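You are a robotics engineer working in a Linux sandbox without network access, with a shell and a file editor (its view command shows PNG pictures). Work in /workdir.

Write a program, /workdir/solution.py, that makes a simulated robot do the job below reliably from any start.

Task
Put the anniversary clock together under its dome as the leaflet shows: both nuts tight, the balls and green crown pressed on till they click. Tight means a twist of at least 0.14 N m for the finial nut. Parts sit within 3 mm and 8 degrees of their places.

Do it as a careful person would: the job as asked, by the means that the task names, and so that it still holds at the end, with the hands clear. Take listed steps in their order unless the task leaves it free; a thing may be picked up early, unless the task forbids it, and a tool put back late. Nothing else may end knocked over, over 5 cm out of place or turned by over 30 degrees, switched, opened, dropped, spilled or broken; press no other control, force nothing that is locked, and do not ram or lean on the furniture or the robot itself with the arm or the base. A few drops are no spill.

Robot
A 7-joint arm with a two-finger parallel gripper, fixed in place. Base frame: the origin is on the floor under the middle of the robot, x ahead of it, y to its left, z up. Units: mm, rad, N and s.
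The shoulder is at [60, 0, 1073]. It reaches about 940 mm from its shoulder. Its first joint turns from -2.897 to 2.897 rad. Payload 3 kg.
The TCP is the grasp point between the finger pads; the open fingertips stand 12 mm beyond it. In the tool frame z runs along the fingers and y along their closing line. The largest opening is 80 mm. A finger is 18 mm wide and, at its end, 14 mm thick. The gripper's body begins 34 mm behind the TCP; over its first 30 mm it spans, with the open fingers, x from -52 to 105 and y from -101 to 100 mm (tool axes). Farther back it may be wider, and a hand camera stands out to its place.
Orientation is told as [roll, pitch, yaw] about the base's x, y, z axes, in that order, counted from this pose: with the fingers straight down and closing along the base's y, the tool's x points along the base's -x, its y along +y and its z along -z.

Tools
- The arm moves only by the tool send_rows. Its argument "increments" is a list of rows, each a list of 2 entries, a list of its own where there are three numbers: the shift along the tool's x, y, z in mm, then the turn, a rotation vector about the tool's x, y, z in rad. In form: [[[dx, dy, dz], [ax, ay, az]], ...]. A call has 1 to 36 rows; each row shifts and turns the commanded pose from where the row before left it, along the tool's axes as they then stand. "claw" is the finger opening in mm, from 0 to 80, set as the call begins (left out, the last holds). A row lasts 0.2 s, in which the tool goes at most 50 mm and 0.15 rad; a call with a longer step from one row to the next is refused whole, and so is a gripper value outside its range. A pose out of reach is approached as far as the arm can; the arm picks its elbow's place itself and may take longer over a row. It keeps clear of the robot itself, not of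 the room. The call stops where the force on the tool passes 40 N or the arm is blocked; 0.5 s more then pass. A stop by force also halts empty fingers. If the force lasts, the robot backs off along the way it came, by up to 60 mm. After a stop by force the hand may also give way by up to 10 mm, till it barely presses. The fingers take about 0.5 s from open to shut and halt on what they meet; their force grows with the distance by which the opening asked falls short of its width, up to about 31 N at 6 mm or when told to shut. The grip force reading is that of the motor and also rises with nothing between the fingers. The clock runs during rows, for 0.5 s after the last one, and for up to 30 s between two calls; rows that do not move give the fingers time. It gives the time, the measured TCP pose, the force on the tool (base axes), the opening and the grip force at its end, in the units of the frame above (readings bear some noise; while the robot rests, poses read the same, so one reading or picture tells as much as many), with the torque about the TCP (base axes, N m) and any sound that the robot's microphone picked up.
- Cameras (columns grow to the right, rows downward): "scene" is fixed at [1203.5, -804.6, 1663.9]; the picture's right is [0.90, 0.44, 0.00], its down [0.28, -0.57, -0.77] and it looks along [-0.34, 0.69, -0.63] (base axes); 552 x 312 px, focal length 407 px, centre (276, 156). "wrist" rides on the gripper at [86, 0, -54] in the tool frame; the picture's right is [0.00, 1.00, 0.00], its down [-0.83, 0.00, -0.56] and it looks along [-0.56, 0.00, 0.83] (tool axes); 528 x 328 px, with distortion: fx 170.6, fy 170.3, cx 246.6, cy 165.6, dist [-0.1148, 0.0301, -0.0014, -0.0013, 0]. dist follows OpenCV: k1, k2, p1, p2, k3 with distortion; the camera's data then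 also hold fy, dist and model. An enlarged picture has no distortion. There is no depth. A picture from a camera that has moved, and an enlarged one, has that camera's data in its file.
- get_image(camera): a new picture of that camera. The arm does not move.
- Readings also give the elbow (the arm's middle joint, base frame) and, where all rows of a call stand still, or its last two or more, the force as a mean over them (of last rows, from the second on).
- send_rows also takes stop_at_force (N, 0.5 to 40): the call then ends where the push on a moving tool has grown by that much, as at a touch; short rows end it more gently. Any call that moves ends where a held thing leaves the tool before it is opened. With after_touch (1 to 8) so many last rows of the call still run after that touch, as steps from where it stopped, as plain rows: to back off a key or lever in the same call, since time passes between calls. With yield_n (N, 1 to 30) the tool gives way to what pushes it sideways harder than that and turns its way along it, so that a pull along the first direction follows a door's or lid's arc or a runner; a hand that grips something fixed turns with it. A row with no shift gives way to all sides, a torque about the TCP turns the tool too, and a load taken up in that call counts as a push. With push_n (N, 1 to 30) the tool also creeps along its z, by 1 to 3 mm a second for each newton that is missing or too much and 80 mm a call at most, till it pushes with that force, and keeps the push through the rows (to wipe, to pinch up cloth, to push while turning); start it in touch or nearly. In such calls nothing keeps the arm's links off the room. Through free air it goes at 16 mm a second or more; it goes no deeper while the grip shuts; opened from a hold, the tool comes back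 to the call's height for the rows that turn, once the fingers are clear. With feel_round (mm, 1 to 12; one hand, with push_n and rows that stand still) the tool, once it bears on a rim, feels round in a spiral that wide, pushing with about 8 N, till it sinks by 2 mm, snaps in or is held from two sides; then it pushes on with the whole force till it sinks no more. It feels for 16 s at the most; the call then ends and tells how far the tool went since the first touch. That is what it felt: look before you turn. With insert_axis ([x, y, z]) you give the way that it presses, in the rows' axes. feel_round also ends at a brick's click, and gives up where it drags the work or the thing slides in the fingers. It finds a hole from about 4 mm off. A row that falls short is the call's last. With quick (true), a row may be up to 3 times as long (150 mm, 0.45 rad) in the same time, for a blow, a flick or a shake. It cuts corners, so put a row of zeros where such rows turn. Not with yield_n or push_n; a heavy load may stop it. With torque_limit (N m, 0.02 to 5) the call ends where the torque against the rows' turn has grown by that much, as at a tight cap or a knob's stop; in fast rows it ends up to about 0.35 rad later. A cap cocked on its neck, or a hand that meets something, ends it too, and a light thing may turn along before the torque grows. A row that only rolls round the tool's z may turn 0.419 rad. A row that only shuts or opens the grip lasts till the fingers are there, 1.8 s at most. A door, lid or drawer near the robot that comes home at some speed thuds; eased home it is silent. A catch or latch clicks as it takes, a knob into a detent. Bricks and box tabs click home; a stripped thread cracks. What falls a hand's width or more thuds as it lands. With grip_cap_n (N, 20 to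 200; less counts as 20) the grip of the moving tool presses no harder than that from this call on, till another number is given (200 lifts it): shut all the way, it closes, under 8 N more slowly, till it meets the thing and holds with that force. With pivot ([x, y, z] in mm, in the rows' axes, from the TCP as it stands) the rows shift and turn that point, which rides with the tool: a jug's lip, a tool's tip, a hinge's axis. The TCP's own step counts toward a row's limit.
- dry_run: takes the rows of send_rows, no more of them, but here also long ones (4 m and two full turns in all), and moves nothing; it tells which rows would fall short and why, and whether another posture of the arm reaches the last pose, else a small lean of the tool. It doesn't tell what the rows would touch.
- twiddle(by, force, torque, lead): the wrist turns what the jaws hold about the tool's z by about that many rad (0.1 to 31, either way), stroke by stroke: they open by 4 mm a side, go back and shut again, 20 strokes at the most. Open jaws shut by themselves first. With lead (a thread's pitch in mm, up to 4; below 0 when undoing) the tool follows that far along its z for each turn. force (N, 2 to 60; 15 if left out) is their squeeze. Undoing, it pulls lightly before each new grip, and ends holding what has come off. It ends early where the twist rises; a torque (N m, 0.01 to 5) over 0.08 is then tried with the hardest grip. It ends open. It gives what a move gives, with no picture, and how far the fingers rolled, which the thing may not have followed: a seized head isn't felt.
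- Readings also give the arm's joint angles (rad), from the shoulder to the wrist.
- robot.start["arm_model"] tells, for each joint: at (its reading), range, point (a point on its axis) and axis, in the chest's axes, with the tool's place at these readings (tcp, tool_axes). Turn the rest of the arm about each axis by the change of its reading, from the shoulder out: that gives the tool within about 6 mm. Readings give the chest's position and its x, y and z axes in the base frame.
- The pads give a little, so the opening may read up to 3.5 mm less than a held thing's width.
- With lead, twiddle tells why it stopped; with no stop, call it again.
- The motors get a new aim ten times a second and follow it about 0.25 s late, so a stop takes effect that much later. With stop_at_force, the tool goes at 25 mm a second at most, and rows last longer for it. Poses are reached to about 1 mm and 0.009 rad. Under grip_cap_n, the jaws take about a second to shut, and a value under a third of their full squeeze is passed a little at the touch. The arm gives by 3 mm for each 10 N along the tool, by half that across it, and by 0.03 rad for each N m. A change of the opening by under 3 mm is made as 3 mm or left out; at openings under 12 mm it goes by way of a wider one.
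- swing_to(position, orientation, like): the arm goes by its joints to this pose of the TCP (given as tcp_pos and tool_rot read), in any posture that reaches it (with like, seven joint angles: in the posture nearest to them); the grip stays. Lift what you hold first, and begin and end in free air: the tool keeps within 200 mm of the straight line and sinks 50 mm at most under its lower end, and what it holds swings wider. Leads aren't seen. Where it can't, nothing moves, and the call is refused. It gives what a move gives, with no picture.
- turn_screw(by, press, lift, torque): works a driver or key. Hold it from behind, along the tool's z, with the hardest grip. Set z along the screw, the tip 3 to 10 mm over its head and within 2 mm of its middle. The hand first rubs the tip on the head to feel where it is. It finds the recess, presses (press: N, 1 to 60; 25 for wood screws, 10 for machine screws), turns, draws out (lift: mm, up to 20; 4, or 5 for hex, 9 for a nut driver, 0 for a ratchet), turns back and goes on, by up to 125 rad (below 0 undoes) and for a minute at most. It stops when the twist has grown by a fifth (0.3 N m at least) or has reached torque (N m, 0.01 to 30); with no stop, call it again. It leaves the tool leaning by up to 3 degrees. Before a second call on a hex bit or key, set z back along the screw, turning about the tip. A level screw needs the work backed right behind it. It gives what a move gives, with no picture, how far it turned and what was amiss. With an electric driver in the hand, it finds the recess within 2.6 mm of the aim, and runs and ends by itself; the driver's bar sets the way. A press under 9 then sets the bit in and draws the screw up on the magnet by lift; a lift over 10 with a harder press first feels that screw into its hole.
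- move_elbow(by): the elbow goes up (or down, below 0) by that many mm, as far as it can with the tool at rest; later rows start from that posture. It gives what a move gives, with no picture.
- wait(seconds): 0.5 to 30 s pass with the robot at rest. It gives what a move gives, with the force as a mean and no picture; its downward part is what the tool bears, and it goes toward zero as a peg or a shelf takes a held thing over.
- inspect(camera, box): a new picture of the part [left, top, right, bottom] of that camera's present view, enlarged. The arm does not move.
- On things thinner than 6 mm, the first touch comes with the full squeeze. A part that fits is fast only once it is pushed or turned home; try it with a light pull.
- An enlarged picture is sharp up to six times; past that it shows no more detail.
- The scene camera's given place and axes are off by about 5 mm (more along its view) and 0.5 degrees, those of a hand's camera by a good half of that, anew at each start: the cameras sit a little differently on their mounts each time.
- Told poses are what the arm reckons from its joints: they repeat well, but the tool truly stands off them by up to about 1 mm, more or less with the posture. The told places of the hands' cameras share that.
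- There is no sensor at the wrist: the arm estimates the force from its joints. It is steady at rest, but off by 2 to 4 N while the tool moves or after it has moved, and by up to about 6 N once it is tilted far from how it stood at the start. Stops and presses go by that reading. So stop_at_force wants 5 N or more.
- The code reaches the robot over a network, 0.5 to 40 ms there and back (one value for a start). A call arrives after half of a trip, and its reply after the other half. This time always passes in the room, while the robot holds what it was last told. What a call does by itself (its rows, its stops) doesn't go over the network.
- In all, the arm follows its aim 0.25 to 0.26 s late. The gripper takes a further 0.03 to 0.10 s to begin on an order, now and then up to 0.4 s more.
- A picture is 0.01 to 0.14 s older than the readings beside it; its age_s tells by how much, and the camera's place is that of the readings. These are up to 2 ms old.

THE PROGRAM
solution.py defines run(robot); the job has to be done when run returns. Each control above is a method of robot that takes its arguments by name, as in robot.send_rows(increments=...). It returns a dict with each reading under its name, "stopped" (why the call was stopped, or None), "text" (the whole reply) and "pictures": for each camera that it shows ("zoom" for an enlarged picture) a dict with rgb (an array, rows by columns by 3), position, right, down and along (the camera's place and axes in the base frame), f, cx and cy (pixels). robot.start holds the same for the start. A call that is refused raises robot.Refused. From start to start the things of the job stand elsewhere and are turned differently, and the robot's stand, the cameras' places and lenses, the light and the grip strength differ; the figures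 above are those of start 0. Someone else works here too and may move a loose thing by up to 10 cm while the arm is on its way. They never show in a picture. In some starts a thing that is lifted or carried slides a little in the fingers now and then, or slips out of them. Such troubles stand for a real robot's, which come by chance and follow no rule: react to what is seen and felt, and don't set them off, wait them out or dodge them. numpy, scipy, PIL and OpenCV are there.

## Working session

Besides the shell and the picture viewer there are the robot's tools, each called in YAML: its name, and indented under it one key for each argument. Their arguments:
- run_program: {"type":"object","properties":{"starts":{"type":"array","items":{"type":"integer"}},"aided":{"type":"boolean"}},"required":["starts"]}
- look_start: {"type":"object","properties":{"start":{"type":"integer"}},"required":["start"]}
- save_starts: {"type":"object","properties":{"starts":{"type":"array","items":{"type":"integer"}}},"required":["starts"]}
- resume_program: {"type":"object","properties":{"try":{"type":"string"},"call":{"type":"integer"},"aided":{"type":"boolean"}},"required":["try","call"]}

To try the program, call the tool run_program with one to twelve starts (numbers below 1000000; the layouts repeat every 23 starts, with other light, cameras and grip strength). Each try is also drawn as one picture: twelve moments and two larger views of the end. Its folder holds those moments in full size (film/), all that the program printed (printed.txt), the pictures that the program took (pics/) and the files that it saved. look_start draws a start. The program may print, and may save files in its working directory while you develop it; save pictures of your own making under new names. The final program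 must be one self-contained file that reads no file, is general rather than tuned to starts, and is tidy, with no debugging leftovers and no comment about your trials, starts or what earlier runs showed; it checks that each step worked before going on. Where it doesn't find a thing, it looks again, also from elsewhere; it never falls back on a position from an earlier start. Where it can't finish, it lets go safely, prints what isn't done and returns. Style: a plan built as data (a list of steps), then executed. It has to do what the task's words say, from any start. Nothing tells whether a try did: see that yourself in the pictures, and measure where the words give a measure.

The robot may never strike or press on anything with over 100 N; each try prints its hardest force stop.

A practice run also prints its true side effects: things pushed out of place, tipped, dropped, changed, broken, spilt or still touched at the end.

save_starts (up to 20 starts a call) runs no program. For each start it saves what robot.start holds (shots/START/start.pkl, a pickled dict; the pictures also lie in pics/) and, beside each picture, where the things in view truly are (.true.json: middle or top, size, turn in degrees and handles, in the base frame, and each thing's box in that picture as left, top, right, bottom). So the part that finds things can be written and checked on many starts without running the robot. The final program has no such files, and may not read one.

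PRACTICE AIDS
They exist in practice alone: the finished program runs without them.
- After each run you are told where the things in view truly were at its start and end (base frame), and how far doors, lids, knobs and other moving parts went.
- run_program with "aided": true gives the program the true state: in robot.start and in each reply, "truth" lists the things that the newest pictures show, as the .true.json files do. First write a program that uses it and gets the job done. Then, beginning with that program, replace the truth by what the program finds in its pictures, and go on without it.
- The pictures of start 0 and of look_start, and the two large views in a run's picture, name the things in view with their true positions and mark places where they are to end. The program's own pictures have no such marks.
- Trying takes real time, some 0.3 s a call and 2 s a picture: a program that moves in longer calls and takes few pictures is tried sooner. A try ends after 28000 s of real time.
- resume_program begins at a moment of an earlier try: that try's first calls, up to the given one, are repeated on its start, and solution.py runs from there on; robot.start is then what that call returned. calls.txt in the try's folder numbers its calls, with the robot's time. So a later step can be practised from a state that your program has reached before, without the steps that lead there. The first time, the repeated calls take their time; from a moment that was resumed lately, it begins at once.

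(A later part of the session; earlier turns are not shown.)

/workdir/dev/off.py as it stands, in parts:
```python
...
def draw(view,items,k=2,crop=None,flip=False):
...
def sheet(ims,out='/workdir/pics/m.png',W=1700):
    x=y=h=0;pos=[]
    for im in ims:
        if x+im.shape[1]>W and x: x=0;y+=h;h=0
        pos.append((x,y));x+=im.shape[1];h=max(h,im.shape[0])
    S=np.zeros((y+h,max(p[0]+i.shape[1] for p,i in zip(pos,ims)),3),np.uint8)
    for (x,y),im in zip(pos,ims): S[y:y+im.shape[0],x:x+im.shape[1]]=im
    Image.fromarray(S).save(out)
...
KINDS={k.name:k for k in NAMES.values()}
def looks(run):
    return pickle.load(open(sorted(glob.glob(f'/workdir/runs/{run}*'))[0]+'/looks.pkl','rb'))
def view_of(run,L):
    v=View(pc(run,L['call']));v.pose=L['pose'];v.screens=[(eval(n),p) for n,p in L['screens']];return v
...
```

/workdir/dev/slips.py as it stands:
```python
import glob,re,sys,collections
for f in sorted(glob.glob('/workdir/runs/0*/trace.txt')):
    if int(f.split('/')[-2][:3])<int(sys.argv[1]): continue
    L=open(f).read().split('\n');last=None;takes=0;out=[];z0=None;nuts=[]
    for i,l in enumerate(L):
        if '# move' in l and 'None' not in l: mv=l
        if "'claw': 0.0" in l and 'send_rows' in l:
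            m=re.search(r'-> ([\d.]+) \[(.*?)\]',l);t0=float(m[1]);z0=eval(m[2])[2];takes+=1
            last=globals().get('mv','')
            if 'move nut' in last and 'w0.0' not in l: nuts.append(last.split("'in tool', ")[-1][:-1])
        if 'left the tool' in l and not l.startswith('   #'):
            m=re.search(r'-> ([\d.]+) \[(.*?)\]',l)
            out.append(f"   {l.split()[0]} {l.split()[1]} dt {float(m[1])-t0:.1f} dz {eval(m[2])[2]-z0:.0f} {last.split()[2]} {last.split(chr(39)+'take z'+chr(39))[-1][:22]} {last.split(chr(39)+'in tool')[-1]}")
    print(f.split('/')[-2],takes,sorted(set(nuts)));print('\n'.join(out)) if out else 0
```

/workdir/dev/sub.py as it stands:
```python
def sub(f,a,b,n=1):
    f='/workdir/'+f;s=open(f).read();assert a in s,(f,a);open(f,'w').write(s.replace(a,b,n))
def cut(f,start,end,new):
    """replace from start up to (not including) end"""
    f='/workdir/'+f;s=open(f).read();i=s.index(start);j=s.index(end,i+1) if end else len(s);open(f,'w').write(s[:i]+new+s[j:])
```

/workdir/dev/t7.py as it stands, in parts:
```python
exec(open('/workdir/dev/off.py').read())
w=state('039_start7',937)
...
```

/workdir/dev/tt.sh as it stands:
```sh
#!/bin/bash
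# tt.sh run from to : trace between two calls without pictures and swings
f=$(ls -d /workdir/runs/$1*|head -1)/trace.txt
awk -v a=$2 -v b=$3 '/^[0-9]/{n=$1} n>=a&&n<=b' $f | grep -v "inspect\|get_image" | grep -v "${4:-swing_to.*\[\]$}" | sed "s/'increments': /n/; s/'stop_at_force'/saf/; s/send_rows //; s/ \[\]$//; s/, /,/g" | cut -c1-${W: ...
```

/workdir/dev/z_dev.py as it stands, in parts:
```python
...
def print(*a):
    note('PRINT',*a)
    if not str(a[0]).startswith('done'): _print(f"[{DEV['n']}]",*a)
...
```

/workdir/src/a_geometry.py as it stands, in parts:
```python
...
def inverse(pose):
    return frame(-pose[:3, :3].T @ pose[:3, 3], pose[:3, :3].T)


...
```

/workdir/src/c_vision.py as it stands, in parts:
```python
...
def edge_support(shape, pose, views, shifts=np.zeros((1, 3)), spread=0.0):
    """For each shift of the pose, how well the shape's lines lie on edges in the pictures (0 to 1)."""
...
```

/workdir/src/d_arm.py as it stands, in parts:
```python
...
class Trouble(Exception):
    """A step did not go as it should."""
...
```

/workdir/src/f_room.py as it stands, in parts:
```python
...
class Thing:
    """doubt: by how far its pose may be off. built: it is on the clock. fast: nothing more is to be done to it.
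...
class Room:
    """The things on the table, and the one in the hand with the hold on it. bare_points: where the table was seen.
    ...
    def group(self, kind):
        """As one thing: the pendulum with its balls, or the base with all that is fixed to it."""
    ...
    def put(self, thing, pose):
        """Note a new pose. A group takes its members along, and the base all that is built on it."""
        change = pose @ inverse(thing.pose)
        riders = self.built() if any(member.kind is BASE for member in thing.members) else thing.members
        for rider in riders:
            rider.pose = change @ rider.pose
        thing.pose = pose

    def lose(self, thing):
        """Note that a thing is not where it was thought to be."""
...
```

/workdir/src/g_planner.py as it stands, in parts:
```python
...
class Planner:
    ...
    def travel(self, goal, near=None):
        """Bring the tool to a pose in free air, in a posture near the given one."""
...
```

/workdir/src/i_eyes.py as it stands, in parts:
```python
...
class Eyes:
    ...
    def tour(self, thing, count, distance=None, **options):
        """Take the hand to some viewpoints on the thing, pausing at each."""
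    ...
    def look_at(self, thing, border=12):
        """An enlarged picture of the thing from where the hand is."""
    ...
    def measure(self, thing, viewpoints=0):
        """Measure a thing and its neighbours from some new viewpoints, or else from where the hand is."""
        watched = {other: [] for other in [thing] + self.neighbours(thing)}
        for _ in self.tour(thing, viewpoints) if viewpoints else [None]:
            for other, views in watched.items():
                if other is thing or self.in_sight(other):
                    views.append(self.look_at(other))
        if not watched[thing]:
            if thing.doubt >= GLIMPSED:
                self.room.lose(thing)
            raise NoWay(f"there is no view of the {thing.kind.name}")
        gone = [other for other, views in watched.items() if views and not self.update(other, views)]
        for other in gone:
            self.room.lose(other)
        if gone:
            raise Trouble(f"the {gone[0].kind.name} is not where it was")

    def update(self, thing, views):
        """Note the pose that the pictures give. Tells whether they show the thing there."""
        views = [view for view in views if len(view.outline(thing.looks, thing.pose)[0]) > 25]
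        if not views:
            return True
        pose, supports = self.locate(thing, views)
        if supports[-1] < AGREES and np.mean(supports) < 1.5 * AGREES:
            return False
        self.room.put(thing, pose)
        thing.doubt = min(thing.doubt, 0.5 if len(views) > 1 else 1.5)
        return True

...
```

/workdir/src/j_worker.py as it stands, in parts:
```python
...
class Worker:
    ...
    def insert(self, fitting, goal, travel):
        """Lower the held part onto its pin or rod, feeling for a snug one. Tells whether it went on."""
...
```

```bash
cd /workdir; W=260 dev/tt.sh 040_start14 535 660 | head -70; echo ...; W=260 dev/tt.sh 040_start14 1085 1180 | head -90
```

```text
   # update pillar 2 True [0.74,0.81] [275.01,462.11,750.21] ERR [0.0,0.1,-0.8] tilt 0/0 yaw 0/48.0
   # update board 2 True [0.75,0.74] [334.83,389.56,739.11] 
   # update pillar 2 True [0.85,0.84] [262.13,375.73,747.66] ERR [0.7,0.6,0.7] tilt 90/90 yaw -129/141.0
   # move pillar 0.5s ('cost',0.03,'slide',0,'open',30,30,'take z',[0.0,0.0,-1.0],'put z',[0.0,0.0,-1.0],'in tool',[0.0,0.0,56.5])
544 {n2,'claw': 30.0} -> 779.8 [277.0,465.2,893.1] [0.0,0.0,-2.005] F[1.1,-1.9,-1.6] w29.8
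   # update pillar 1 True [0.73] [274.96,461.86,750.3] ERR [-0.0,-0.1,-0.7] tilt 0/0 yaw 0/48.0
   # update board 1 True [0.73] [334.54,389.88,740.19] 
   # update pillar 1 True [0.76] [261.31,376.51,747.47] ERR [0.0,1.3,0.5] tilt 90/90 yaw -129/141.0
549 {n3} -> 787.2 [275.0,462.0,831.8] [0.002,0.002,0.525] F[0.4,-1.9,-0.7] w29.8
550 {n9,saf: 8.0} -> 789.5 [275.1,462.0,807.4] [0.002,0.002,0.525] F[0.6,-1.9,-0.1] w29.8
551 {n2,'claw': 0.0} -> 790.6 [275.1,462.0,807.4] [0.002,0.002,0.525] F[0.7,-2.0,-0.1] w15.2
552 {n5} -> 792.1 [274.4,461.3,856.2] [0.002,0.002,0.525] F[-0.2,-2.0,-2.8] w15.2
   # held pillar [0.82] in tool [-0.04,-0.34,57.02] [0.01,0.01,-1.0] ERR [-0.8,-0.1,-0.7] tilt 1/0 yaw 0/48.0
   # move pillar 0.0s ('cost',0.05,'slide',0,'open',15.7,30,'take z',[-0.0,0.0,-1.0],'put z',[-0.01,0.01,-1.0],'in tool',[-0.0,-0.3,57.0])
   # held pillar [0.74] in tool [-0.19,-0.24,57.21] [0.01,0.0,-1.0] ERR [-0.2,0.1,-0.7] tilt 0/1 yaw -34/15.0
   # update base 1 True [0.65] [556.0,238.23,740.0] ERR [-0.0,0.2,-0.5] tilt 0/0 yaw 131/-49.0
558 {n4,saf: 8.0} -> 798.7 [524.3,274.3,921.5] [0.003,0.007,-0.065] F[1.1,-0.7,-0.7] w15.1
559 {n1,saf: 8.0} -> 799.4 [524.2,274.3,922.7] [0.003,0.007,-0.065] F[1.1,-1.2,-2.3] w15.1
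560 {n12,saf: 6.0} -> 802.3 [524.6,274.5,914.4] [0.003,0.007,-0.065] F[0.6,-2.4,0.2] w15.1
561 {n13,saf: 8.0} -> 805.5 [524.0,274.4,853.3] [0.003,0.007,-0.065] F[-1.0,-1.6,-0.7] w15.1
562 {n9,saf: 8.0} -> 807.8 [524.5,274.7,840.6] [0.003,0.007,-0.065] F[0.6,-2.7,0.8] w15.1
   # lower -> 0.39 ERR [0.3,0.7,-1.6] tilt 0/0 yaw -34/16.0
   # insert -> True pillar [0.0,0.48,0.39]
563 {n2,'claw': 30.0} -> 808.9 [524.4,274.7,840.7] [0.003,0.007,-0.065] F[0.5,-2.7,1.1] w30.1
564 {n6} -> 810.7 [524.7,273.3,911.3] [0.003,0.007,-0.065] F[0.0,-1.3,-3.2] w30.1
   # update base 2 True [0.69,0.73] [556.32,238.16,740.0] ERR [0.3,0.2,-0.5] tilt 0/0 yaw 131/-49.0
   # height pillar -0.5 ERR [0.6,0.2,0.0] tilt 0/0 yaw -34/16.0
   # PRINT done: put pillar 1 on its rod
   # end put pillar 1 on its rod True 53s real 5s cpu
   # ===== put pillar 2 on its rod
   # STATE 573
   # update base 2 True [0.7,0.73] [556.44,238.35,739.99] ERR [0.4,0.4,-0.5] tilt 0/0 yaw 132/-49.0
   # update pillar 2 True [0.8,0.72] [262.34,375.03,747.29] ERR [1.0,-0.2,0.3] tilt 90/90 yaw -129/141.0
   # update board 2 True [0.7,0.71] [334.93,388.86,740.04] 
   # move pillar 0.2s ('cost',1.9,'slide',0,'open',30,30,'take z',[-0.0,0.0,-1.0],'put z',[-0.66,0.75,-0.0],'in tool',[-53.0,0.0,6.0])
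   # move pillar 0.8s ('cost',3.47,'slide',0,'open',30,30,'take z',[-0.0,-0.0,-1.0],'put z',[-0.66,0.75,-0.0],'in tool',[-53.0,0.0,6.0])
585 {n2,'claw': 30.0} -> 841.5 [238.5,352.3,859.9] [-0.002,-0.003,0.045] F[-1.2,-1.5,-3.5] w30.1
   # update pillar 1 True [0.79] [261.71,374.74,747.34] ERR [0.3,-0.4,0.3] tilt 90/90 yaw -129/141.0
   # update board 1 True [0.68] [333.94,388.5,740.35] 
589 {n3} -> 844.9 [229.1,333.5,778.6] [-0.002,-0.004,0.894] F[1.9,-1.6,-0.4] w30.1
590 {n9,saf: 8.0} -> 847.2 [227.9,333.4,753.0] [-0.002,-0.004,0.894] F[0.2,-2.1,-0.5] w30.1
591 {n2,'claw': 0.0} -> 848.3 [227.9,333.3,753.0] [-0.002,-0.004,0.894] F[0.3,-2.1,-0.5] w14.1
592 {n5} -> 849.9 [227.4,333.0,802.6] [-0.002,-0.004,0.896] F[-0.9,-1.2,-1.5] w14.1
   # held pillar [0.74] in tool [-53.6,-0.13,6.26] [1.0,0.0,-0.0] ERR [-0.4,-0.4,-0.4] tilt 90/90 yaw 107/141.0
   # move pillar 0.1s ('cost',1.05,'slide',0,'open',15.7,30,'take z',[0.0,0.0,-1.0],'put z',[-0.66,0.75,-0.0],'in tool',[-53.6,-0.1,6.3])
   # held pillar [0.76] in tool [-53.24,0.18,8.38] [1.0,0.0,-0.04] ERR [0.7,-0.2,0.6] tilt 2/2 yaw 132/64.0
   # update base 1 False [0.2] [556.44,238.35,739.99] ERR [0.4,0.4,-0.5] tilt 0/0 yaw 132/-49.0
   # PRINT trouble (put pillar 2 on its rod): the base is not where it was
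   # STATE 600
   # move pillar 0.3s None
   # move pillar 0.1s ('cost',0.52,'slide',0.0,'open',15.7,30,'take z',[-0.67,0.75,-0.01],'put z',[0.04,0.02,-1.0],'in tool',[-53.2,0.2,8.4])
606 {n4,saf: 8.0} -> 868.0 [115.7,537.4,761.1] [0.0,-0.044,0.524] F[-1.6,-0.8,-0.5] w14.1
607 {n1,saf: 8.0} -> 868.7 [115.3,538.4,762.2] [0.002,-0.045,0.526] F[-0.7,-1.3,-1.1] w14.1
608 {n12,saf: 6.0} -> 871.6 [115.7,539.9,756.4] [0.002,-0.056,0.523] F[1.1,-2.7,2.3] w14.1
609 {n1,saf: 8.0} -> 872.4 [115.8,539.8,756.3] [0.003,-0.056,0.526] F[0.3,-2.2,2.3] w14.1
610 {n1} -> 873.1 [116.0,539.2,757.0] [0.0,-0.047,0.525] F[0.8,-0.8,-3.2] w14.1
   # lower -> 2.51 ERR [-1.6,-0.3,2.1] tilt 90/87 yaw 78/121.0
611 {n2,'claw': 30.0} -> 874.2 [116.0,539.2,757.0] [0.0,-0.045,0.524] F[0.3,-0.7,-3.4] w30.1
612 {n6} -> 876.0 [113.1,537.5,826.8] [0.0,-0.045,0.525] F[1.6,-2.8,-2.0] w30.1
613 {n2,'claw': 80.0} -> 877.1 [113.3,537.4,826.8] [0.0,-0.046,0.524] F[1.6,-2.7,-2.0] w79.8
   # update base 2 True [0.71,0.74] [556.49,237.94,740.01] ERR [0.5,-0.1,-0.5] tilt 0/0 yaw 131/-49.0
   # update pillar 2 True [0.74,0.8] [163.96,566.36,747.52] ERR [0.1,-0.1,0.5] tilt 90/90 yaw 120/120.0
   # move pillar 0.2s ('cost',1.39,'slide',0,'open',30,30,'take z',[-0.0,0.0,-1.0],'put z',[-0.66,0.75,-0.0],'in tool',[-53.0,0.0,6.0])
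   # move pillar 0.2s ('cost',1.48,'slide',0,'open',30,30,'take z',[-0.0,0.0,-1.0],'put z',[-0.66,0.75,-0.0],'in tool',[-53.0,0.0,6.0])
643 {n2,'claw': 30.0} -> 908.6 [134.5,545.9,859.8] [0.0,-0.003,1.438] F[-0.6,-1.7,-0.9] w30.0
   # update pillar 1 True [0.81] [163.3,566.51,747.31] ERR [-0.5,-0.0,0.3] tilt 90/90 yaw 120/120.0
646 {n3} -> 911.9 [117.5,540.1,777.7] [0.0,-0.002,0.525] F[0.5,-2.5,-2.2] w30.0
647 {n10,saf: 8.0} -> 914.4 [117.8,540.2,753.7] [0.0,-0.002,0.524] F[-0.1,-1.8,-1.2] w30.0
648 {n2,'claw': 0.0} -> 915.5 [117.8,540.3,753.8] [0.0,-0.002,0.525] F[-0.2,-1.7,-1.1] w14.1
649 {n5} -> 917.0 [117.9,539.4,803.4] [0.0,0.0,0.524] F[0.3,-1.3,-2.0] w14.1
...
1085 twiddle {'by': 25,'force': 15,'torque': 0.2,'lead': 1.0} -> 1508.2 [523.3,275.0,865.2] [-0.007,0.009,-1.831] F[1.4,-2.8,-1.7] w28.3 ['fingers rolled: 20.595','strokes: 7']
1086 twiddle {'by': 31,'force': 15,'torque': 0.2,'lead': 1.0} -> 1583.3 [522.2,275.9,863.1] [0.003,0.0,0.405] F[1.8,-1.5,-1.8] w28.5 ['fingers rolled: 17.366','strokes: 8','stopped: the twist at the wrist rose to the torque asked for']
1087 {n2,'claw': 33.0} -> 1584.4 [522.2,275.9,863.1] [0.003,0.0,0.405] F[1.9,-1.5,-1.8] w33.5
1088 {n6} -> 1586.2 [521.9,274.8,933.2] [0.003,0.0,0.405] F[0.8,-0.2,-2.0] w33.5
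   # update base 2 True [0.65,0.72] [554.52,240.07,738.51] ERR [-0.5,0.1,-2.1] tilt 0/0 yaw 132/-47.0
   # height nut 0.5 ERR [-0.0,1.0,-0.8] tilt 0/0 yaw -78/93.0
   # PRINT done: screw nut 1 tight
   # end screw nut 1 tight True 338s real 8s cpu
   # ===== screw nut 2 tight
   # STATE 1093
   # update base 2 True [0.59,0.57] [555.26,240.11,739.38] ERR [0.3,0.1,-1.4] tilt 0/0 yaw 132/-47.0
   # update nut 2 True [0.64,0.68] [459.25,178.74,749.32] ERR [0.3,0.3,0.3] tilt 90/90 yaw -105/-105.0
   # move nut 0.5s ('cost',1.61,'slide',0,'open',33,33,'take z',[-0.0,0.0,-1.0],'put z',[-0.71,0.75,-0.0],'in tool',[-6.4,0.0,7.0])
1102 {n2,'claw': 33.0} -> 1608.2 [452.0,163.3,846.5] [-0.002,0.002,-2.749] F[1.5,-2.1,-0.8] w33.5
   # update nut 1 True [0.7] [458.75,178.2,749.08] ERR [-0.2,-0.3,0.1] tilt 90/90 yaw -105/-105.0
1107 {n3} -> 1615.1 [457.3,172.0,781.1] [0.002,-0.001,1.304] F[-0.5,-1.4,-1.5] w33.5
1108 {n9,saf: 8.0} -> 1617.4 [456.7,171.9,756.2] [0.002,-0.001,1.306] F[-0.3,-2.0,-0.3] w33.5
1109 {n2,'claw': 0.0} -> 1618.5 [456.7,171.8,756.2] [0.002,-0.001,1.306] F[-0.4,-2.0,-0.3] w17.7
1110 {n5} -> 1620.1 [457.0,171.6,805.9] [0.002,-0.001,1.304] F[-0.2,-0.5,-4.6] w17.9
   # held nut [0.7] in tool [-7.04,-0.03,7.56] [1.0,0.01,-0.01] ERR [-0.4,-0.1,-0.6] tilt 90/90 yaw -106/-24.0
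   # move nut 0.1s ('cost',1.21,'slide',0,'open',19.0,33,'take z',[-0.0,0.0,-1.0],'put z',[-0.71,0.75,-0.01],'in tool',[-7.0,-0.0,7.6])
   # held nut [0.68] in tool [-8.26,0.1,7.18] [1.0,0.01,-0.02] ERR [0.9,0.5,1.0] tilt 1/0 yaw 132/-48.0
   # update base 1 True [0.48] [555.61,240.49,739.26] ERR [0.6,0.5,-1.5] tilt 0/0 yaw 131/-47.0
1118 {n4,saf: 8.0} -> 1628.8 [595.9,198.7,871.0] [0.309,1.55,-0.552] F[-2.1,-1.2,2.1] w17.7
1119 {n1,saf: 8.0} -> 1629.6 [595.1,198.6,871.2] [0.403,1.55,-0.459] F[-1.3,-0.9,2.8] w17.7
1120 {n12,saf: 6.0} -> 1631.0 [595.0,198.6,871.2] [0.326,1.55,-0.534] F[-2.2,-1.6,0.3] w17.7 ["stopped in row 4: the force on the tool changed by as much as was asked; the commanded pose now lies on the row's line,as far along as the tool got"]
   # lower -> 9.93 ERR [-0.4,1.0,1.8] tilt 0/1 yaw 131/-49.0
1121 {n14,saf: 8.0} -> 1632.6 [595.0,198.6,871.2] [0.331,1.55,-0.531] F[-2.8,-2.0,0.3] w17.7 ["stopped in row 5: the force on the tool changed by as much as was asked; the commanded pose now lies on the row's line,as far along as the tool got"]
1122 {n5,'push_n': 8,'feel_round': 4,'insert_axis': [-1.0,-0.01,0.02]} -> 1637.6 [591.4,199.9,865.4] [0.199,1.558,-0.662] F[-2.3,0.5,0.7] w17.7 ['the tool went since the first touch: [-3.7,1.4,-5.6]','stopped in row 5: it sank and bears again,or is held from t
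   # insert -> False nut [-4.18,1.52,4.13]
1123 {n5} -> 1639.2 [595.7,198.2,901.8] [0.293,1.553,-0.567] F[0.8,-0.9,-1.3] w17.7
   # held nut [0.64] in tool [-8.03,0.08,6.97] [1.0,0.01,-0.01] ERR [1.0,-0.1,1.2] tilt 0/2 yaw 131/-49.0
   # update base 1 True [0.44] [556.79,237.88,738.64] ERR [-1.2,1.9,-2.1] tilt 0/0 yaw 131/-47.0
1126 {n5,saf: 8.0} -> 1641.4 [596.8,196.0,870.9] [0.443,1.555,-0.426] F[-3.1,-0.4,3.7] w17.7
1127 {n1,saf: 8.0} -> 1642.1 [596.5,195.9,870.8] [0.59,1.555,-0.279] F[-0.4,0.6,7.1] w17.7
1128 {n12,saf: 6.0} -> 1643.7 [596.2,195.6,870.8] [0.778,1.557,-0.089] F[-2.5,-0.3,-0.9] w17.7 ["stopped in row 5: the force on the tool changed by as much as was asked; the commanded pose now lies on the row's line,as far along as the tool got"]
   # lower -> 10.44 ERR [-0.2,0.9,1.7] tilt 0/1 yaw 130/-50.0
1129 {n15,saf: 8.0} -> 1646.4 [594.3,196.5,865.4] [0.164,1.566,-0.702] F[-1.6,0.4,0.3] w17.7 ["stopped in row 11: the force on the tool changed by as much as was asked; the commanded pose now lies on the row's line,as far along as the tool got"]
1130 {n5,'push_n': 8,'feel_round': 4,'insert_axis': [-1.0,-0.0,0.0]} -> 1651.8 [594.9,195.0,865.4] [0.616,1.56,-0.248] F[-0.2,-0.8,-2.1] w17.7 ['the tool went since the first touch: [0.5,-1.7,0.0]','stopped in row 5: it sank and bears again,or is held from two
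   # insert -> False nut [-1.4,-0.51,5.04]
1131 {n5} -> 1653.3 [595.2,195.1,900.2] [0.531,1.564,-0.332] F[-1.3,-0.3,-1.4] w17.7
   # held nut [0.66] in tool [-8.16,0.11,7.07] [1.0,0.01,-0.02] ERR [0.6,-0.1,0.6] tilt 1/1 yaw 131/-49.0
   # update base 1 True [0.47] [558.55,235.51,737.55] ERR [-0.5,2.5,-3.2] tilt 0/0 yaw 131/-48.0
1134 {n5,saf: 8.0} -> 1655.8 [597.8,193.0,870.8] [0.236,1.559,-0.63] F[-2.5,-2.0,1.9] w17.7 ["stopped in row 5: the force on the tool changed by as much as was asked; the commanded pose now lies on the row's line,as far along as the tool got"]
   # lower -> 11.37 ERR [-0.5,0.4,1.6] tilt 0/1 yaw 130/-50.0
1135 {n16,saf: 8.0} -> 1657.2 [597.5,192.9,870.5] [0.223,1.557,-0.642] F[-2.7,-1.5,1.3] w17.7 ["stopped in row 4: the force on the tool changed by as much as was asked; the commanded pose now lies on the row's line,as far along as the tool got"]
1136 {n5,'push_n': 8,'feel_round': 4,'insert_axis': [-1.0,-0.0,0.01]} -> 1660.0 [595.8,192.6,865.5] [0.153,1.564,-0.71] F[-2.1,-1.4,0.9] w17.7 ['the tool went since the first touch: [-1.9,-0.3,-5.0]','stopped in row 5: it sank and bears again,or is held from t
   # insert -> False nut [-3.68,-0.39,6.07]
1137 {n5} -> 1661.7 [599.5,193.1,899.2] [0.487,1.555,-0.384] F[-0.4,-1.6,-3.5] w17.7
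   # held nut [0.65] in tool [-8.15,0.09,6.94] [1.0,0.01,-0.01] ERR [0.6,0.0,1.3] tilt 0/2 yaw 130/-50.0
   # update base 1 True [0.47] [559.5,233.44,736.16] ERR [-2.5,2.4,-4.6] tilt 0/0 yaw 130/-48.0
1140 {n5,saf: 8.0} -> 1663.9 [597.8,190.4,867.0] [0.507,1.555,-0.366] F[-1.7,-0.9,-0.5] w17.7
1141 {n1,saf: 8.0} -> 1664.6 [597.7,190.5,867.0] [0.506,1.553,-0.368] F[1.7,-1.1,-0.8] w17.7
1142 {n12,saf: 6.0} -> 1666.5 [597.6,190.2,865.6] [0.435,1.557,-0.442] F[2.0,-1.7,-1.6] w17.7 ["stopped in row 7: the force on the tool changed by as much as was asked; the commanded pose now lies on the row's line,as far along as the tool got"]
   # lower -> 7.63 ERR [-0.7,0.6,1.4] tilt 0/0 yaw 130/-50.0
1143 {n11,saf: 8.0} -> 1668.1 [597.6,190.2,865.6] [0.4,1.557,-0.477] F[2.2,-1.8,-1.2] w17.7 ["stopped in row 5: the force on the tool changed by as much as was asked; the commanded pose now lies on the row's line,as far along as the tool got"]
1144 {n5,'push_n': 8,'feel_round': 4,'insert_axis': [-1.0,-0.01,0.01]} -> 1675.1 [599.5,188.7,865.6] [1.829,1.564,0.974] F[-4.4,1.0,-0.5] w17.7 ['the tool went since the first touch: [1.9,-1.3,-0.1]','stopped in row 5: it sank and bears again,or is held from t
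   # insert -> False nut [2.32,-2.08,7.63]
1145 {n5} -> 1676.7 [597.2,189.6,898.1] [1.089,1.562,0.211] F[-1.2,-1.3,-3.4] w17.7
   # held nut [0.63] in tool [-8.08,0.14,7.1] [1.0,0.01,-0.02] ERR [0.9,0.5,1.4] tilt 1/1 yaw 130/-51.0
   # update base 1 True [0.49] [562.95,232.46,735.53] ERR [-2.0,4.5,-5.2] tilt 0/0 yaw 129/-50.0
1148 {n4,saf: 8.0} -> 1679.2 [601.2,189.3,871.2] [0.18,1.548,-0.716] F[-1.9,-2.7,-1.0] w17.7 ["stopped in row 4: the force on the tool changed by as much as was asked; the commanded pose now lies on the row's line,as far along as the tool got"]
   # lower -> 13.84 ERR [0.0,0.8,2.0] tilt 0/2 yaw 129/-52.0
1149 {n19,saf: 8.0} -> 1680.8 [601.2,189.3,871.2] [0.173,1.548,-0.721] F[-2.1,-2.9,-0.9] w17.7 ["stopped in row 5: the force on the tool changed by as much as was asked; the commanded pose now lies on the row's line,as far along as the tool got"]
1150 {n5,'push_n': 8,'feel_round': 4,'insert_axis': [-1.0,-0.0,0.02]} -> 1685.4 [600.0,186.7,865.9] [0.445,1.562,-0.447] F[-2.3,-0.4,-1.6] w17.7 ['the tool went since the first touch: [-1.4,-2.6,-5.5]','stopped in row 5: it sank and bears again,or is held from
   # insert -> False nut [-1.22,-3.7,8.54]
1151 {n4} -> 1686.7 [601.3,190.5,897.4] [0.206,1.557,-0.688] F[-1.6,-0.4,-2.2] w17.7
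   # held nut [0.62] in tool [-8.1,0.11,6.99] [1.0,0.01,-0.01] ERR [0.9,0.6,0.8] tilt 0/2 yaw 129/-52.0
   # update base 1 True [0.51] [564.27,230.9,734.89] ERR [-1.7,3.9,-5.8] tilt 0/0 yaw 130/-49.0
1154 {n4,saf: 8.0} -> 1688.9 [602.2,186.0,865.7] [0.202,1.56,-0.688] F[-4.6,-3.2,-0.4] w17.7
1155 {n1,saf: 8.0} -> 1689.7 [602.2,186.0,865.7] [0.19,1.56,-0.7] F[-5.0,-3.2,0.5] w17.7
1156 {n12,saf: 6.0} -> 1691.1 [602.2,186.0,865.7] [0.185,1.56,-0.703] F[-5.0,-3.2,0.4] w17.7 ["stopped in row 5: the force on the tool changed by as much as was asked; the commanded pose now lies on the row's line,as far along as the tool got"]
   # lower -> 9.01 ERR [0.0,0.4,1.5] tilt 0/0 yaw 129/-51.0
1157 {n13,saf: 8.0} -> 1692.7 [602.2,186.0,865.7] [0.279,1.56,-0.611] F[-4.9,-3.4,0.7] w17.7 ["stopped in row 5: the force on the tool changed by as much as was asked; the commanded pose now lies on the row's line,as far along as the tool got"]
1158 {n5,'push_n': 8,'feel_round': 4,'insert_axis': [-1.0,-0.0,0.01]} -> 1697.8 [601.7,184.5,865.8] [0.611,1.56,-0.288] F[-0.8,-2.7,0.1] w17.7 ['the tool went since the first touch: [-0.5,-1.2,0.0]','stopped in row 5: it sank and bears again,or is held from tw
   # insert -> False nut [-1.23,-1.75,9.11]
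1159 {n4} -> 1699.1 [602.4,186.1,896.4] [0.618,1.555,-0.272] F[-1.4,-1.8,-2.0] w17.7
   # PRINT trouble (screw nut 2 tight): the nut did not go on
   # STATE 1159
   # move nut 0.0s None
   # move nut 0.0s ('cost',0.23,'slide',0.0,'open',19.0,33,'take z',[-0.63,0.78,-0.01],'put z',[0.01,0.01,-1.0],'in tool',[-8.1,0.1,7.0])
1165 {n4,saf: 8.0} -> 1708.4 [138.6,555.3,763.9] [0.0,-0.014,1.054] F[1.8,-2.2,-0.7] w17.7
1166 {n1,saf: 8.0} -> 1709.1 [138.3,556.3,764.9] [0.002,-0.014,1.054] F[0.9,-2.7,-2.7] w17.7
1167 {n12,saf: 6.0} -> 1712.1 [138.9,556.8,756.2] [0.002,-0.016,1.054] F[-0.3,-1.8,-1.3] w17.7
1168 {n1,saf: 8.0} -> 1712.8 [138.9,556.7,756.2] [0.002,-0.014,1.054] F[-0.5,-2.4,0.6] w17.7
1169 {n1} -> 1713.5 [138.9,556.4,756.7] [0.0,-0.014,1.054] F[-0.6,-1.9,-1.9] w17.7
   # lower -> -0.13 ERR [-1.6,-1.4,-0.2] tilt 90/91 yaw -9/-93.0
1170 {n2,'claw': 33.0} -> 1714.7 [139.1,556.4,757.1] [0.002,-0.014,1.054] F[-0.5,-1.8,-1.9] w32.7
1171 {n6} -> 1716.4 [138.9,554.9,826.6] [0.0,-0.014,1.054] F[-0.1,-1.7,-5.4] w32.7
   # update base 2 False [0.05,0.11] [564.27,230.9,734.89] ERR [-3.7,6.9,-9.0] tilt 0/0 yaw 138/-50.0
```

```bash
cd /workdir && cat > dev/t8.py <<'EOF'
exec(open('/workdir/dev/off.py').read())
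run='040_start14';LL=looks(run);ims=[]
def grp(L):
    r=Room();r.things=[Thing(KINDS[n],p,built=True) for n,p in L['members']];return r.group(KINDS[L['kind']])
for L in LL:
    if L['kind']=='base': print(L['call'],np.linalg.det(L['prior'][:3,:3])-1,end='; ')
for L in LL:
    if L['kind']=='base' and L['call'] in (599,600,1117,1116):
        g=grp(L);v=view_of(run,L);ims.append(draw(v,[(g.kind.shape,L['prior'])],k=1.5));print(L['call'],edge_support(g.kind.shape,L['prior'],[v]))
sheet(ims)
EOF
OMP_NUM_THREADS=1 python3 dev/t8.py; sed -n 1,250p src/c_vision.py | grep -n "def \|^class" 
```

```text
43 4.440892098500626e-16; 45 4.440892098500626e-16; 47 4.440892098500626e-16; 49 4.440892098500626e-16; 52 4.440892098500626e-16; 76 6.661338147750939e-16; 426 2.6645352591003757e-15; 428 2.6645352591003757e-15; 434 7.993605777301127e-15; 436 7.993605777301127e-15; 455 7.549516567451064e-15; 466 3.863576125695545e-14; 468 3.863576125695545e-14; 476 1.1546319456101628e-13; 478 1.1546319456101628e-13; 500 1.1524114995609125e-13; 507 1.1501910535116622e-13; 514 1.1479706074624119e-13; 521 1.1479706074624119e-13; 532 1.2658762926776035e-12; 534 1.2658762926776035e-12; 557 1.2660983372825285e-12; 567 6.3302696418077176e-12; 569 6.3302696418077176e-12; 575 1.8990586880818228e-11; 577 1.8990586880818228e-11; 600 1.8990586880818228e-11; 635 1.1394218901727982e-10; 637 1.1394218901727982e-10; 657 1.1394196697267489e-10; 690 6.836522459252592e-10; 692 6.836522459252592e-10; 712 6.83652690014469e-10; 747 4.10191414168537e-09; 749 4.10191414168537e-09; 769 4.10191369759616e-09; 804 2.4611482851710775e-08; 806 2.4611482851710775e-08; 826 2.461148262966617e-08; 861 1.4766890577000424e-07; 863 1.4766890577000424e-07; 883 1.4766890599204885e-07; 918 8.860137621358177e-07; 920 8.860137621358177e-07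; 940 8.860137619137731e-07; 975 5.316094347396216e-06; 977 5.316094347396216e-06; 997 5.316094347396216e-06; 1011 2.658075434713858e-05; 1013 2.658075434713858e-05; 1035 2.6580754346916535e-05; 1044 0.00013291083728739217; 1046 0.00013291083728739217; 1065 0.00013291083728828035; 1075 0.0006647308628269233; 1077 0.0006647308628269233; 1081 0.0019955184835638295; 1090 0.005998509679088659; 1092 0.005998509679088659; 1095 0.018103691231461827; 1097 0.018103691231461827; 1117 0.018103691231461827; 1125 0.01810369123146227; 1133 0.018103691231462715; 1139 0.018103691231462493; 1147 0.018103691231462715; 1153 0.018103691231462493; 1175 0.30882077621268045; 1177 0.30882077621268045; 600 [0.18]
1117 [0.27]
11:def sample(image, pixels):
20:class View:
23:    def __init__(self, picture, mount_error=None, screens=()):
39:    def eye(self):
42:    def project(self, points):
49:    def rays(self, pixels):
56:    def on_plane(self, pixels, height):
61:    def shows(self, pixels, border=3):
64:    def scale(self, point):
68:    def softened(self, blur):
73:    def edge_field(self, spread):
85:    def outline(self, shape, pose):
96:    def across(self, points, ways):
102:    def edge_offsets(self, pixels, normals, reach):
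120:def distorted(flat, bend):
129:def doubled(normals):
133:def edge_support(shape, pose, views, shifts=np.zeros((1, 3)), spread=0.0):
147:def best_match(shape, poses, views, shifts, spread):
156:def swung(pose, axis, about, step, count):
161:def edge_equations(view, shape, pose, outline, reach, about, worth):
175:def damped_step(rows, misses, weights, gone):
181:def own_outline(view, shape, pose):
186:def refine(shape, pose, views, freedom, axes=np.eye(3), about=None, reaches=(1.2, 0.8, 0.5, 0.3),
211:def own_slip(shape, pose, view, reach=2.0):
217:def rings_round(centres, axes, radius):
225:def hole_signs(view, centre, holes):
237:def find_hole(pose, views):
```

View /workdir/pics/m.png

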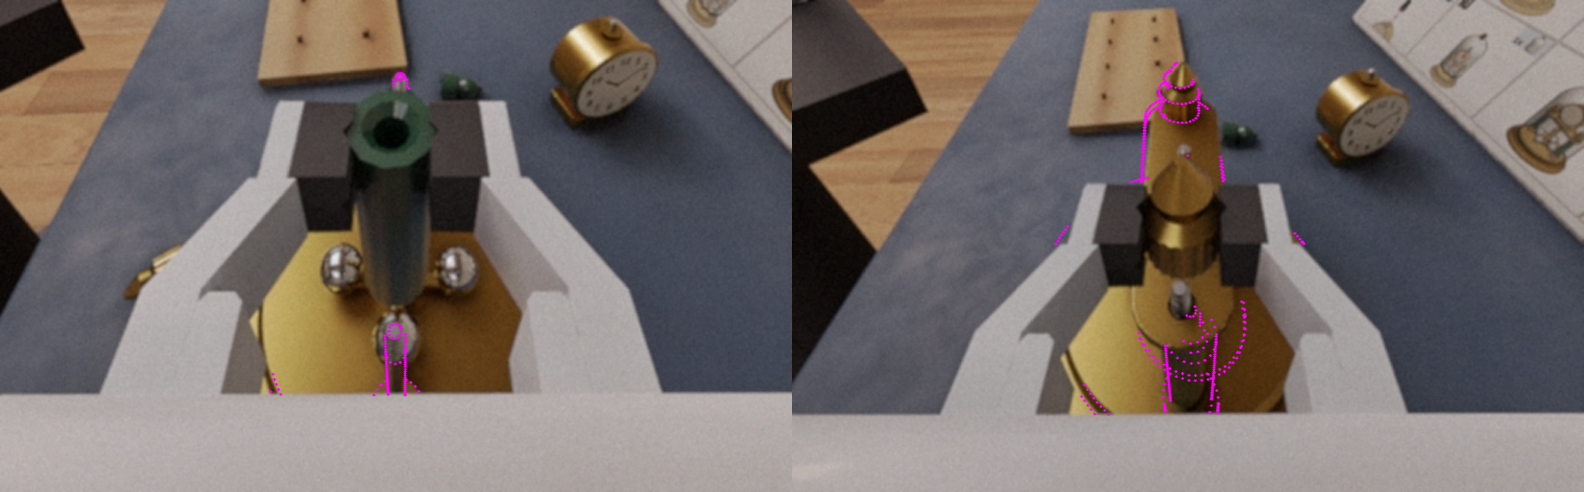

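```bash
cd /workdir && cat > /tmp/e7.py <<'EOF'
import sys;sys.path.insert(0,'/workdir/dev')
from sub import *
sub('src/f_room.py','''        change = pose @ inverse(thing.pose)
''','''        change = pose @ np.linalg.inv(thing.pose)
''')
cut('src/i_eyes.py','''        gone = [other for other, views in watched''','''    def update(self''','''        gone = [other for other, views in watched.items() if views and not self.update(other, views)]
        doubted = [other for other in gone if other is not thing or not viewpoints]
        here, angles = self.arm.aim, self.arm.angles
        for other in doubted:
            views = [self.look_at(other) for _ in self.tour(other, 2)]
            if views and self.update(other, views):
                gone.remove(other)
        for other in gone:
            self.room.lose(other)
        if gone:
            raise Trouble(f"the {gone[0].kind.name} is not where it was")
        if doubted and not viewpoints:
            self.planner.travel(here, angles)

''')
sub('src/i_eyes.py','''        """Measure a thing and its neighbours from some new viewpoints, or else from where the hand is."""''',
'''        """Measure a thing and its neighbours from some new viewpoints, or else from where the hand is.
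        What seems to be gone gets a look of its own before it counts as lost."""''')
EOF
python3 /tmp/e7.py; python3 dev/slips.py 40 | cut -c1-200 | grep -v "^0"; W=230 dev/tt.sh 040_start14 185 305 | grep -v "update\|{n3}\|{n5}\|{n6}"; W=230 dev/tt.sh 040_start18 50 112 | grep -v "update"
```

```text
   67 swing_to dt 6.9 dz 141 nut , [0.07, 0.25, -0.97], ', [6.2, 0.4, 6.3])
   109 swing_to dt 3.0 dz 140 pendulum , [0.0, 0.0, -1.0], 'p ', [0.0, 0.0, 51.5])
   545 send_rows dt 1.5 dz 50 foot , [0.0, 0.0, -1.0], 'p ', [0.0, 0.0, 15.5])
   469 send_rows dt 1.3 dz 42 pillar , [0.0, 0.0, -1.0], 'p ', [0.0, 0.0, 56.5])
   60 send_rows dt 1.2 dz 36 movement , [0.25, -0.07, -0.97] ', [21.1, 0.0, 86.9])
   439 send_rows dt 1.4 dz 50 ball , [-0.01, -0.31, -0.95 ', [-2.6, 0.0, 15.9])
   # hole None ERR [-0.3,-0.4,1.1] tilt 0/0 yaw 0/137.0
   # PRINT trouble (press ball 2 onto the pendulum): the ball did not go on
   # STATE 216
   # move ball 2.4s ('cost',0.63,'slide',0,'open',33,33,'take z',[-0.15,-0.09,-0.98],'put z',[0.12,0.11,-0.99],'in tool',[1.4,-0.0,15.7])
   # move ball 2.9s ('cost',0.71,'slide',0,'open',33,33,'take z',[-0.15,-0.09,-0.98],'put z',[0.12,0.11,-0.99],'in tool',[1.4,-0.0,15.7])
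   # move ball 4.1s ('cost',0.74,'slide',0,'open',33,33,'take z',[-0.12,-0.12,-0.98],'put z',[0.12,0.11,-0.99],'in tool',[1.4,-0.0,15.7])
   # move ball 2.3s ('cost',0.63,'slide',0,'open',33,33,'take z',[-0.15,-0.09,-0.98],'put z',[0.12,0.11,-0.99],'in tool',[1.4,-0.0,15.7])
229 {n2,'claw': 33.0} -> 329.1 [142.6,546.6,838.0] [0.0,0.005,-0.129] F[0.8,-1.2,-2.3] w32.6
233 {n9,saf: 8.0} -> 338.7 [136.0,549.6,755.9] [-0.002,-0.173,-2.615] F[0.2,0.1,-1.7] w32.6
234 {n2,'claw': 0.0} -> 339.8 [136.1,549.7,755.9] [-0.002,-0.173,-2.615] F[0.2,0.1,-1.6] w17.2
   # held ball [0.91] in tool [0.43,0.12,16.97] [-0.17,-0.0,-0.99] ERR [1.0,0.6,-1.4] tilt 0/0 yaw 0/137.0
   # move ball 0.2s ('cost',0.39,'slide',0,'open',19.0,33,'take z',[-0.15,-0.08,-0.99],'put z',[0.12,0.11,-0.99],'in tool',[0.4,0.1,17.0])
   # held ball [0.73] in tool [0.89,0.17,16.53] [-0.17,-0.0,-0.99] ERR [-1.0,-0.1,-0.6] tilt 1/1 yaw -168/-31.0
243 {n4,saf: 8.0} -> 350.0 [535.9,219.4,809.6] [-0.004,-0.164,0.74] F[0.5,-1.4,-1.1] w17.3
244 {n1,saf: 8.0} -> 350.7 [535.9,219.4,809.3] [-0.004,-0.162,0.74] F[0.4,-1.4,-1.2] w17.3
245 {n12,saf: 6.0} -> 353.6 [535.3,219.6,800.1] [-0.004,-0.161,0.74] F[-2.0,-2.4,-0.5] w17.2
246 {n4,saf: 8.0} -> 355.0 [535.4,219.1,796.5] [-0.002,-0.162,0.74] F[-4.0,-4.0,1.9] w17.2
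247 {n1} -> 355.7 [535.4,219.7,797.6] [-0.004,-0.162,0.74] F[-3.6,-4.9,1.2] w17.2
   # lower -> 0.62 ERR [-1.3,0.1,-0.9] tilt 1/4 yaw -168/-29.0
   # insert -> True ball [-0.34,0.15,1.72]
248 {n2,'claw': 33.0} -> 357.2 [535.4,219.8,797.7] [-0.004,-0.164,0.74] F[-0.5,-1.7,-1.4] w33.2
   # height ball 1.5 ERR [0.1,-0.1,-1.6] tilt 0/0 yaw -168/-30.0
251 {n2,'claw': 0.0} -> 360.4 [527.2,212.5,866.2] [-0.004,-0.165,0.74] F[1.0,-1.7,-2.9] w0.0
254 {n5,saf: 8.0} -> 364.6 [534.1,218.1,814.4] [-0.005,0.009,0.731] F[1.4,-3.3,-0.8] w0.0
271 {n9} -> 385.0 [534.5,218.6,883.3] [-0.005,0.009,0.732] F[2.0,-3.4,-0.5] w0.0
   # PRINT done: press ball 2 onto the pendulum
   # end press ball 2 onto the pendulum True 212s real 32s cpu
   # ===== press ball 3 onto the pendulum
   # STATE 271
276 {n2,'claw': 29.0} -> 396.7 [565.3,242.7,926.4] [0.003,0.002,-2.691] F[0.4,-0.2,-2.0] w29.0
280 {n9,saf: 8.0} -> 404.0 [556.4,237.6,828.4] [0.0,0.0,1.51] F[0.7,-1.1,0.8] w29.0
281 {n2,'claw': 0.0} -> 405.1 [556.3,237.6,828.5] [0.0,0.0,1.51] F[0.7,-1.0,1.0] w14.2
282 {n32} -> 412.1 [557.0,237.7,828.5] [0.002,-0.003,3.058] F[1.2,-0.4,-2.5] w14.2
283 {n2,'claw': 29.0} -> 413.0 [556.3,237.4,828.4] [0.002,-0.003,3.058] F[1.1,-2.1,-0.9] w29.1
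   # move ball 1.7s ('cost',0.56,'slide',0,'open',33,33,'take z',[-0.25,-0.15,-0.96],'put z',[-0.22,-0.19,-0.96],'in tool',[-2.4,-0.0,15.4])
   # move ball 2.7s ('cost',0.56,'slide',0,'open',33,33,'take z',[-0.12,-0.12,-0.98],'put z',[-0.13,-0.11,-0.98],'in tool',[-1.4,0.0,15.7])
   # move ball 1.6s ('cost',0.55,'slide',0,'open',33,33,'take z',[-0.15,-0.09,-0.98],'put z',[-0.13,-0.11,-0.98],'in tool',[-1.4,-0.0,15.7])
294 {n2,'claw': 33.0} -> 437.8 [381.1,178.3,836.8] [0.002,-0.299,-2.632] F[2.1,-2.4,-1.2] w33.2
298 {n9,saf: 8.0} -> 446.3 [368.4,171.2,757.1] [0.0,0.178,0.529] F[2.7,-1.1,-0.4] w33.2
299 {n2,'claw': 0.0} -> 447.4 [368.4,171.2,757.2] [0.0,0.178,0.529] F[2.8,-1.2,-0.6] w0.0
300 {n2,'claw': 33.0} -> 448.6 [368.4,171.2,757.2] [0.0,0.178,0.529] F[2.7,-1.1,-0.5] w33.0
   # PRINT trouble (press ball 3 onto the pendulum): the fingers did not get hold of the ball
   # STATE 301
   # move nut 0.9s ('cost',2.29,'slide',0.0,'open',34,34,'take z',[0.07,0.25,-0.97],'put z',[-0.26,-0.02,-0.97],'in tool',[6.2,0.4,6.3])
55 {n2,'claw': 34.0} -> 78.3 [489.8,-545.7,845.0] [0.004,-0.002,-2.47] F[-0.3,-0.3,-0.2] w33.5
61 {n3} -> 89.1 [489.0,-562.3,779.5] [-0.002,-0.263,1.311] F[-0.2,0.5,0.2] w33.5
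62 {n10,saf: 8.0} -> 91.6 [490.0,-556.3,756.6] [-0.002,-0.263,1.311] F[-0.4,0.4,-0.2] w33.5
63 {n2,'claw': 0.0} -> 92.8 [490.0,-556.4,756.7] [-0.002,-0.263,1.311] F[-0.6,0.2,-0.1] w18.0
64 {n5} -> 94.3 [490.2,-556.5,806.3] [-0.002,-0.263,1.309] F[-0.5,0.3,-0.8] w18.0
67 swing_to {} -> 99.7 [649.0,-24.7,897.6] [-0.013,-0.255,2.738] F[1.1,13.6,0.9] w0.0 ['heard: thud','stopped: the held thing left the tool; the commanded pose is now the measured one']
   # PRINT trouble (make room round the base): the arm was stopped on its way (the held thing left the tool; the commanded pose is now the measured one)
   # STATE 67
68 {n2,'claw': 80.0} -> 102.5 [649.3,-24.8,897.5] [-0.001,-0.249,2.707] F[-1.1,0.0,0.6] w80.0
   # PRINT done: make room round the base
   # end make room round the base True 40s real 4s cpu
   # ===== put the pendulum on the centre pin
   # STATE 86
   # move pendulum 0.1s ('cost',0.03,'slide',0,'open',29,29,'take z',[0.0,0.0,-1.0],'put z',[0.0,0.0,-1.0],'in tool',[0.0,0.0,51.5])
100 {n2,'claw': 29.0} -> 131.5 [702.9,-238.0,890.7] [0.0,0.002,-0.888] F[-0.7,0.1,0.5] w29.1
104 {n3} -> 137.0 [712.6,-248.0,815.8] [-0.002,-0.002,1.553] F[-0.7,-0.7,0.9] w29.1
105 {n9,saf: 8.0} -> 139.3 [712.4,-248.0,788.6] [-0.002,-0.002,1.553] F[-0.3,0.0,1.1] w29.1
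106 {n2,'claw': 0.0} -> 140.5 [712.4,-248.1,788.7] [-0.002,-0.002,1.553] F[-0.3,0.0,1.0] w14.3
107 {n5} -> 142.0 [712.0,-247.7,839.0] [-0.002,-0.002,1.553] F[0.2,0.1,-1.6] w14.3
   # held pendulum [0.71] in tool [-0.57,0.23,50.58] [0.0,-0.0,-1.0] ERR [-0.0,0.3,-2.0] tilt 0/0 yaw 44/-46.0
   # move pendulum 0.0s ('cost',0.03,'slide',0,'open',14.7,29,'take z',[0.0,0.0,-1.0],'put z',[0.0,-0.0,-1.0],'in tool',[-0.6,0.2,50.6])
109 swing_to {} -> 143.5 [712.9,-248.2,928.4] [-0.009,0.002,1.554] F[-0.2,-0.7,0.0] w0.0 ['heard: thud','stopped: the held thing left the tool; the commanded pose is now the measured one']
   # PRINT trouble (put the pendulum on the centre pin): the arm was stopped on its way (the held thing left the tool; the commanded pose is now the measured one)
   # STATE 109
110 {n2,'claw': 80.0} -> 144.8 [712.9,-248.3,928.3] [-0.009,0.002,1.554] F[-0.3,-0.7,0.1] w80.0
```

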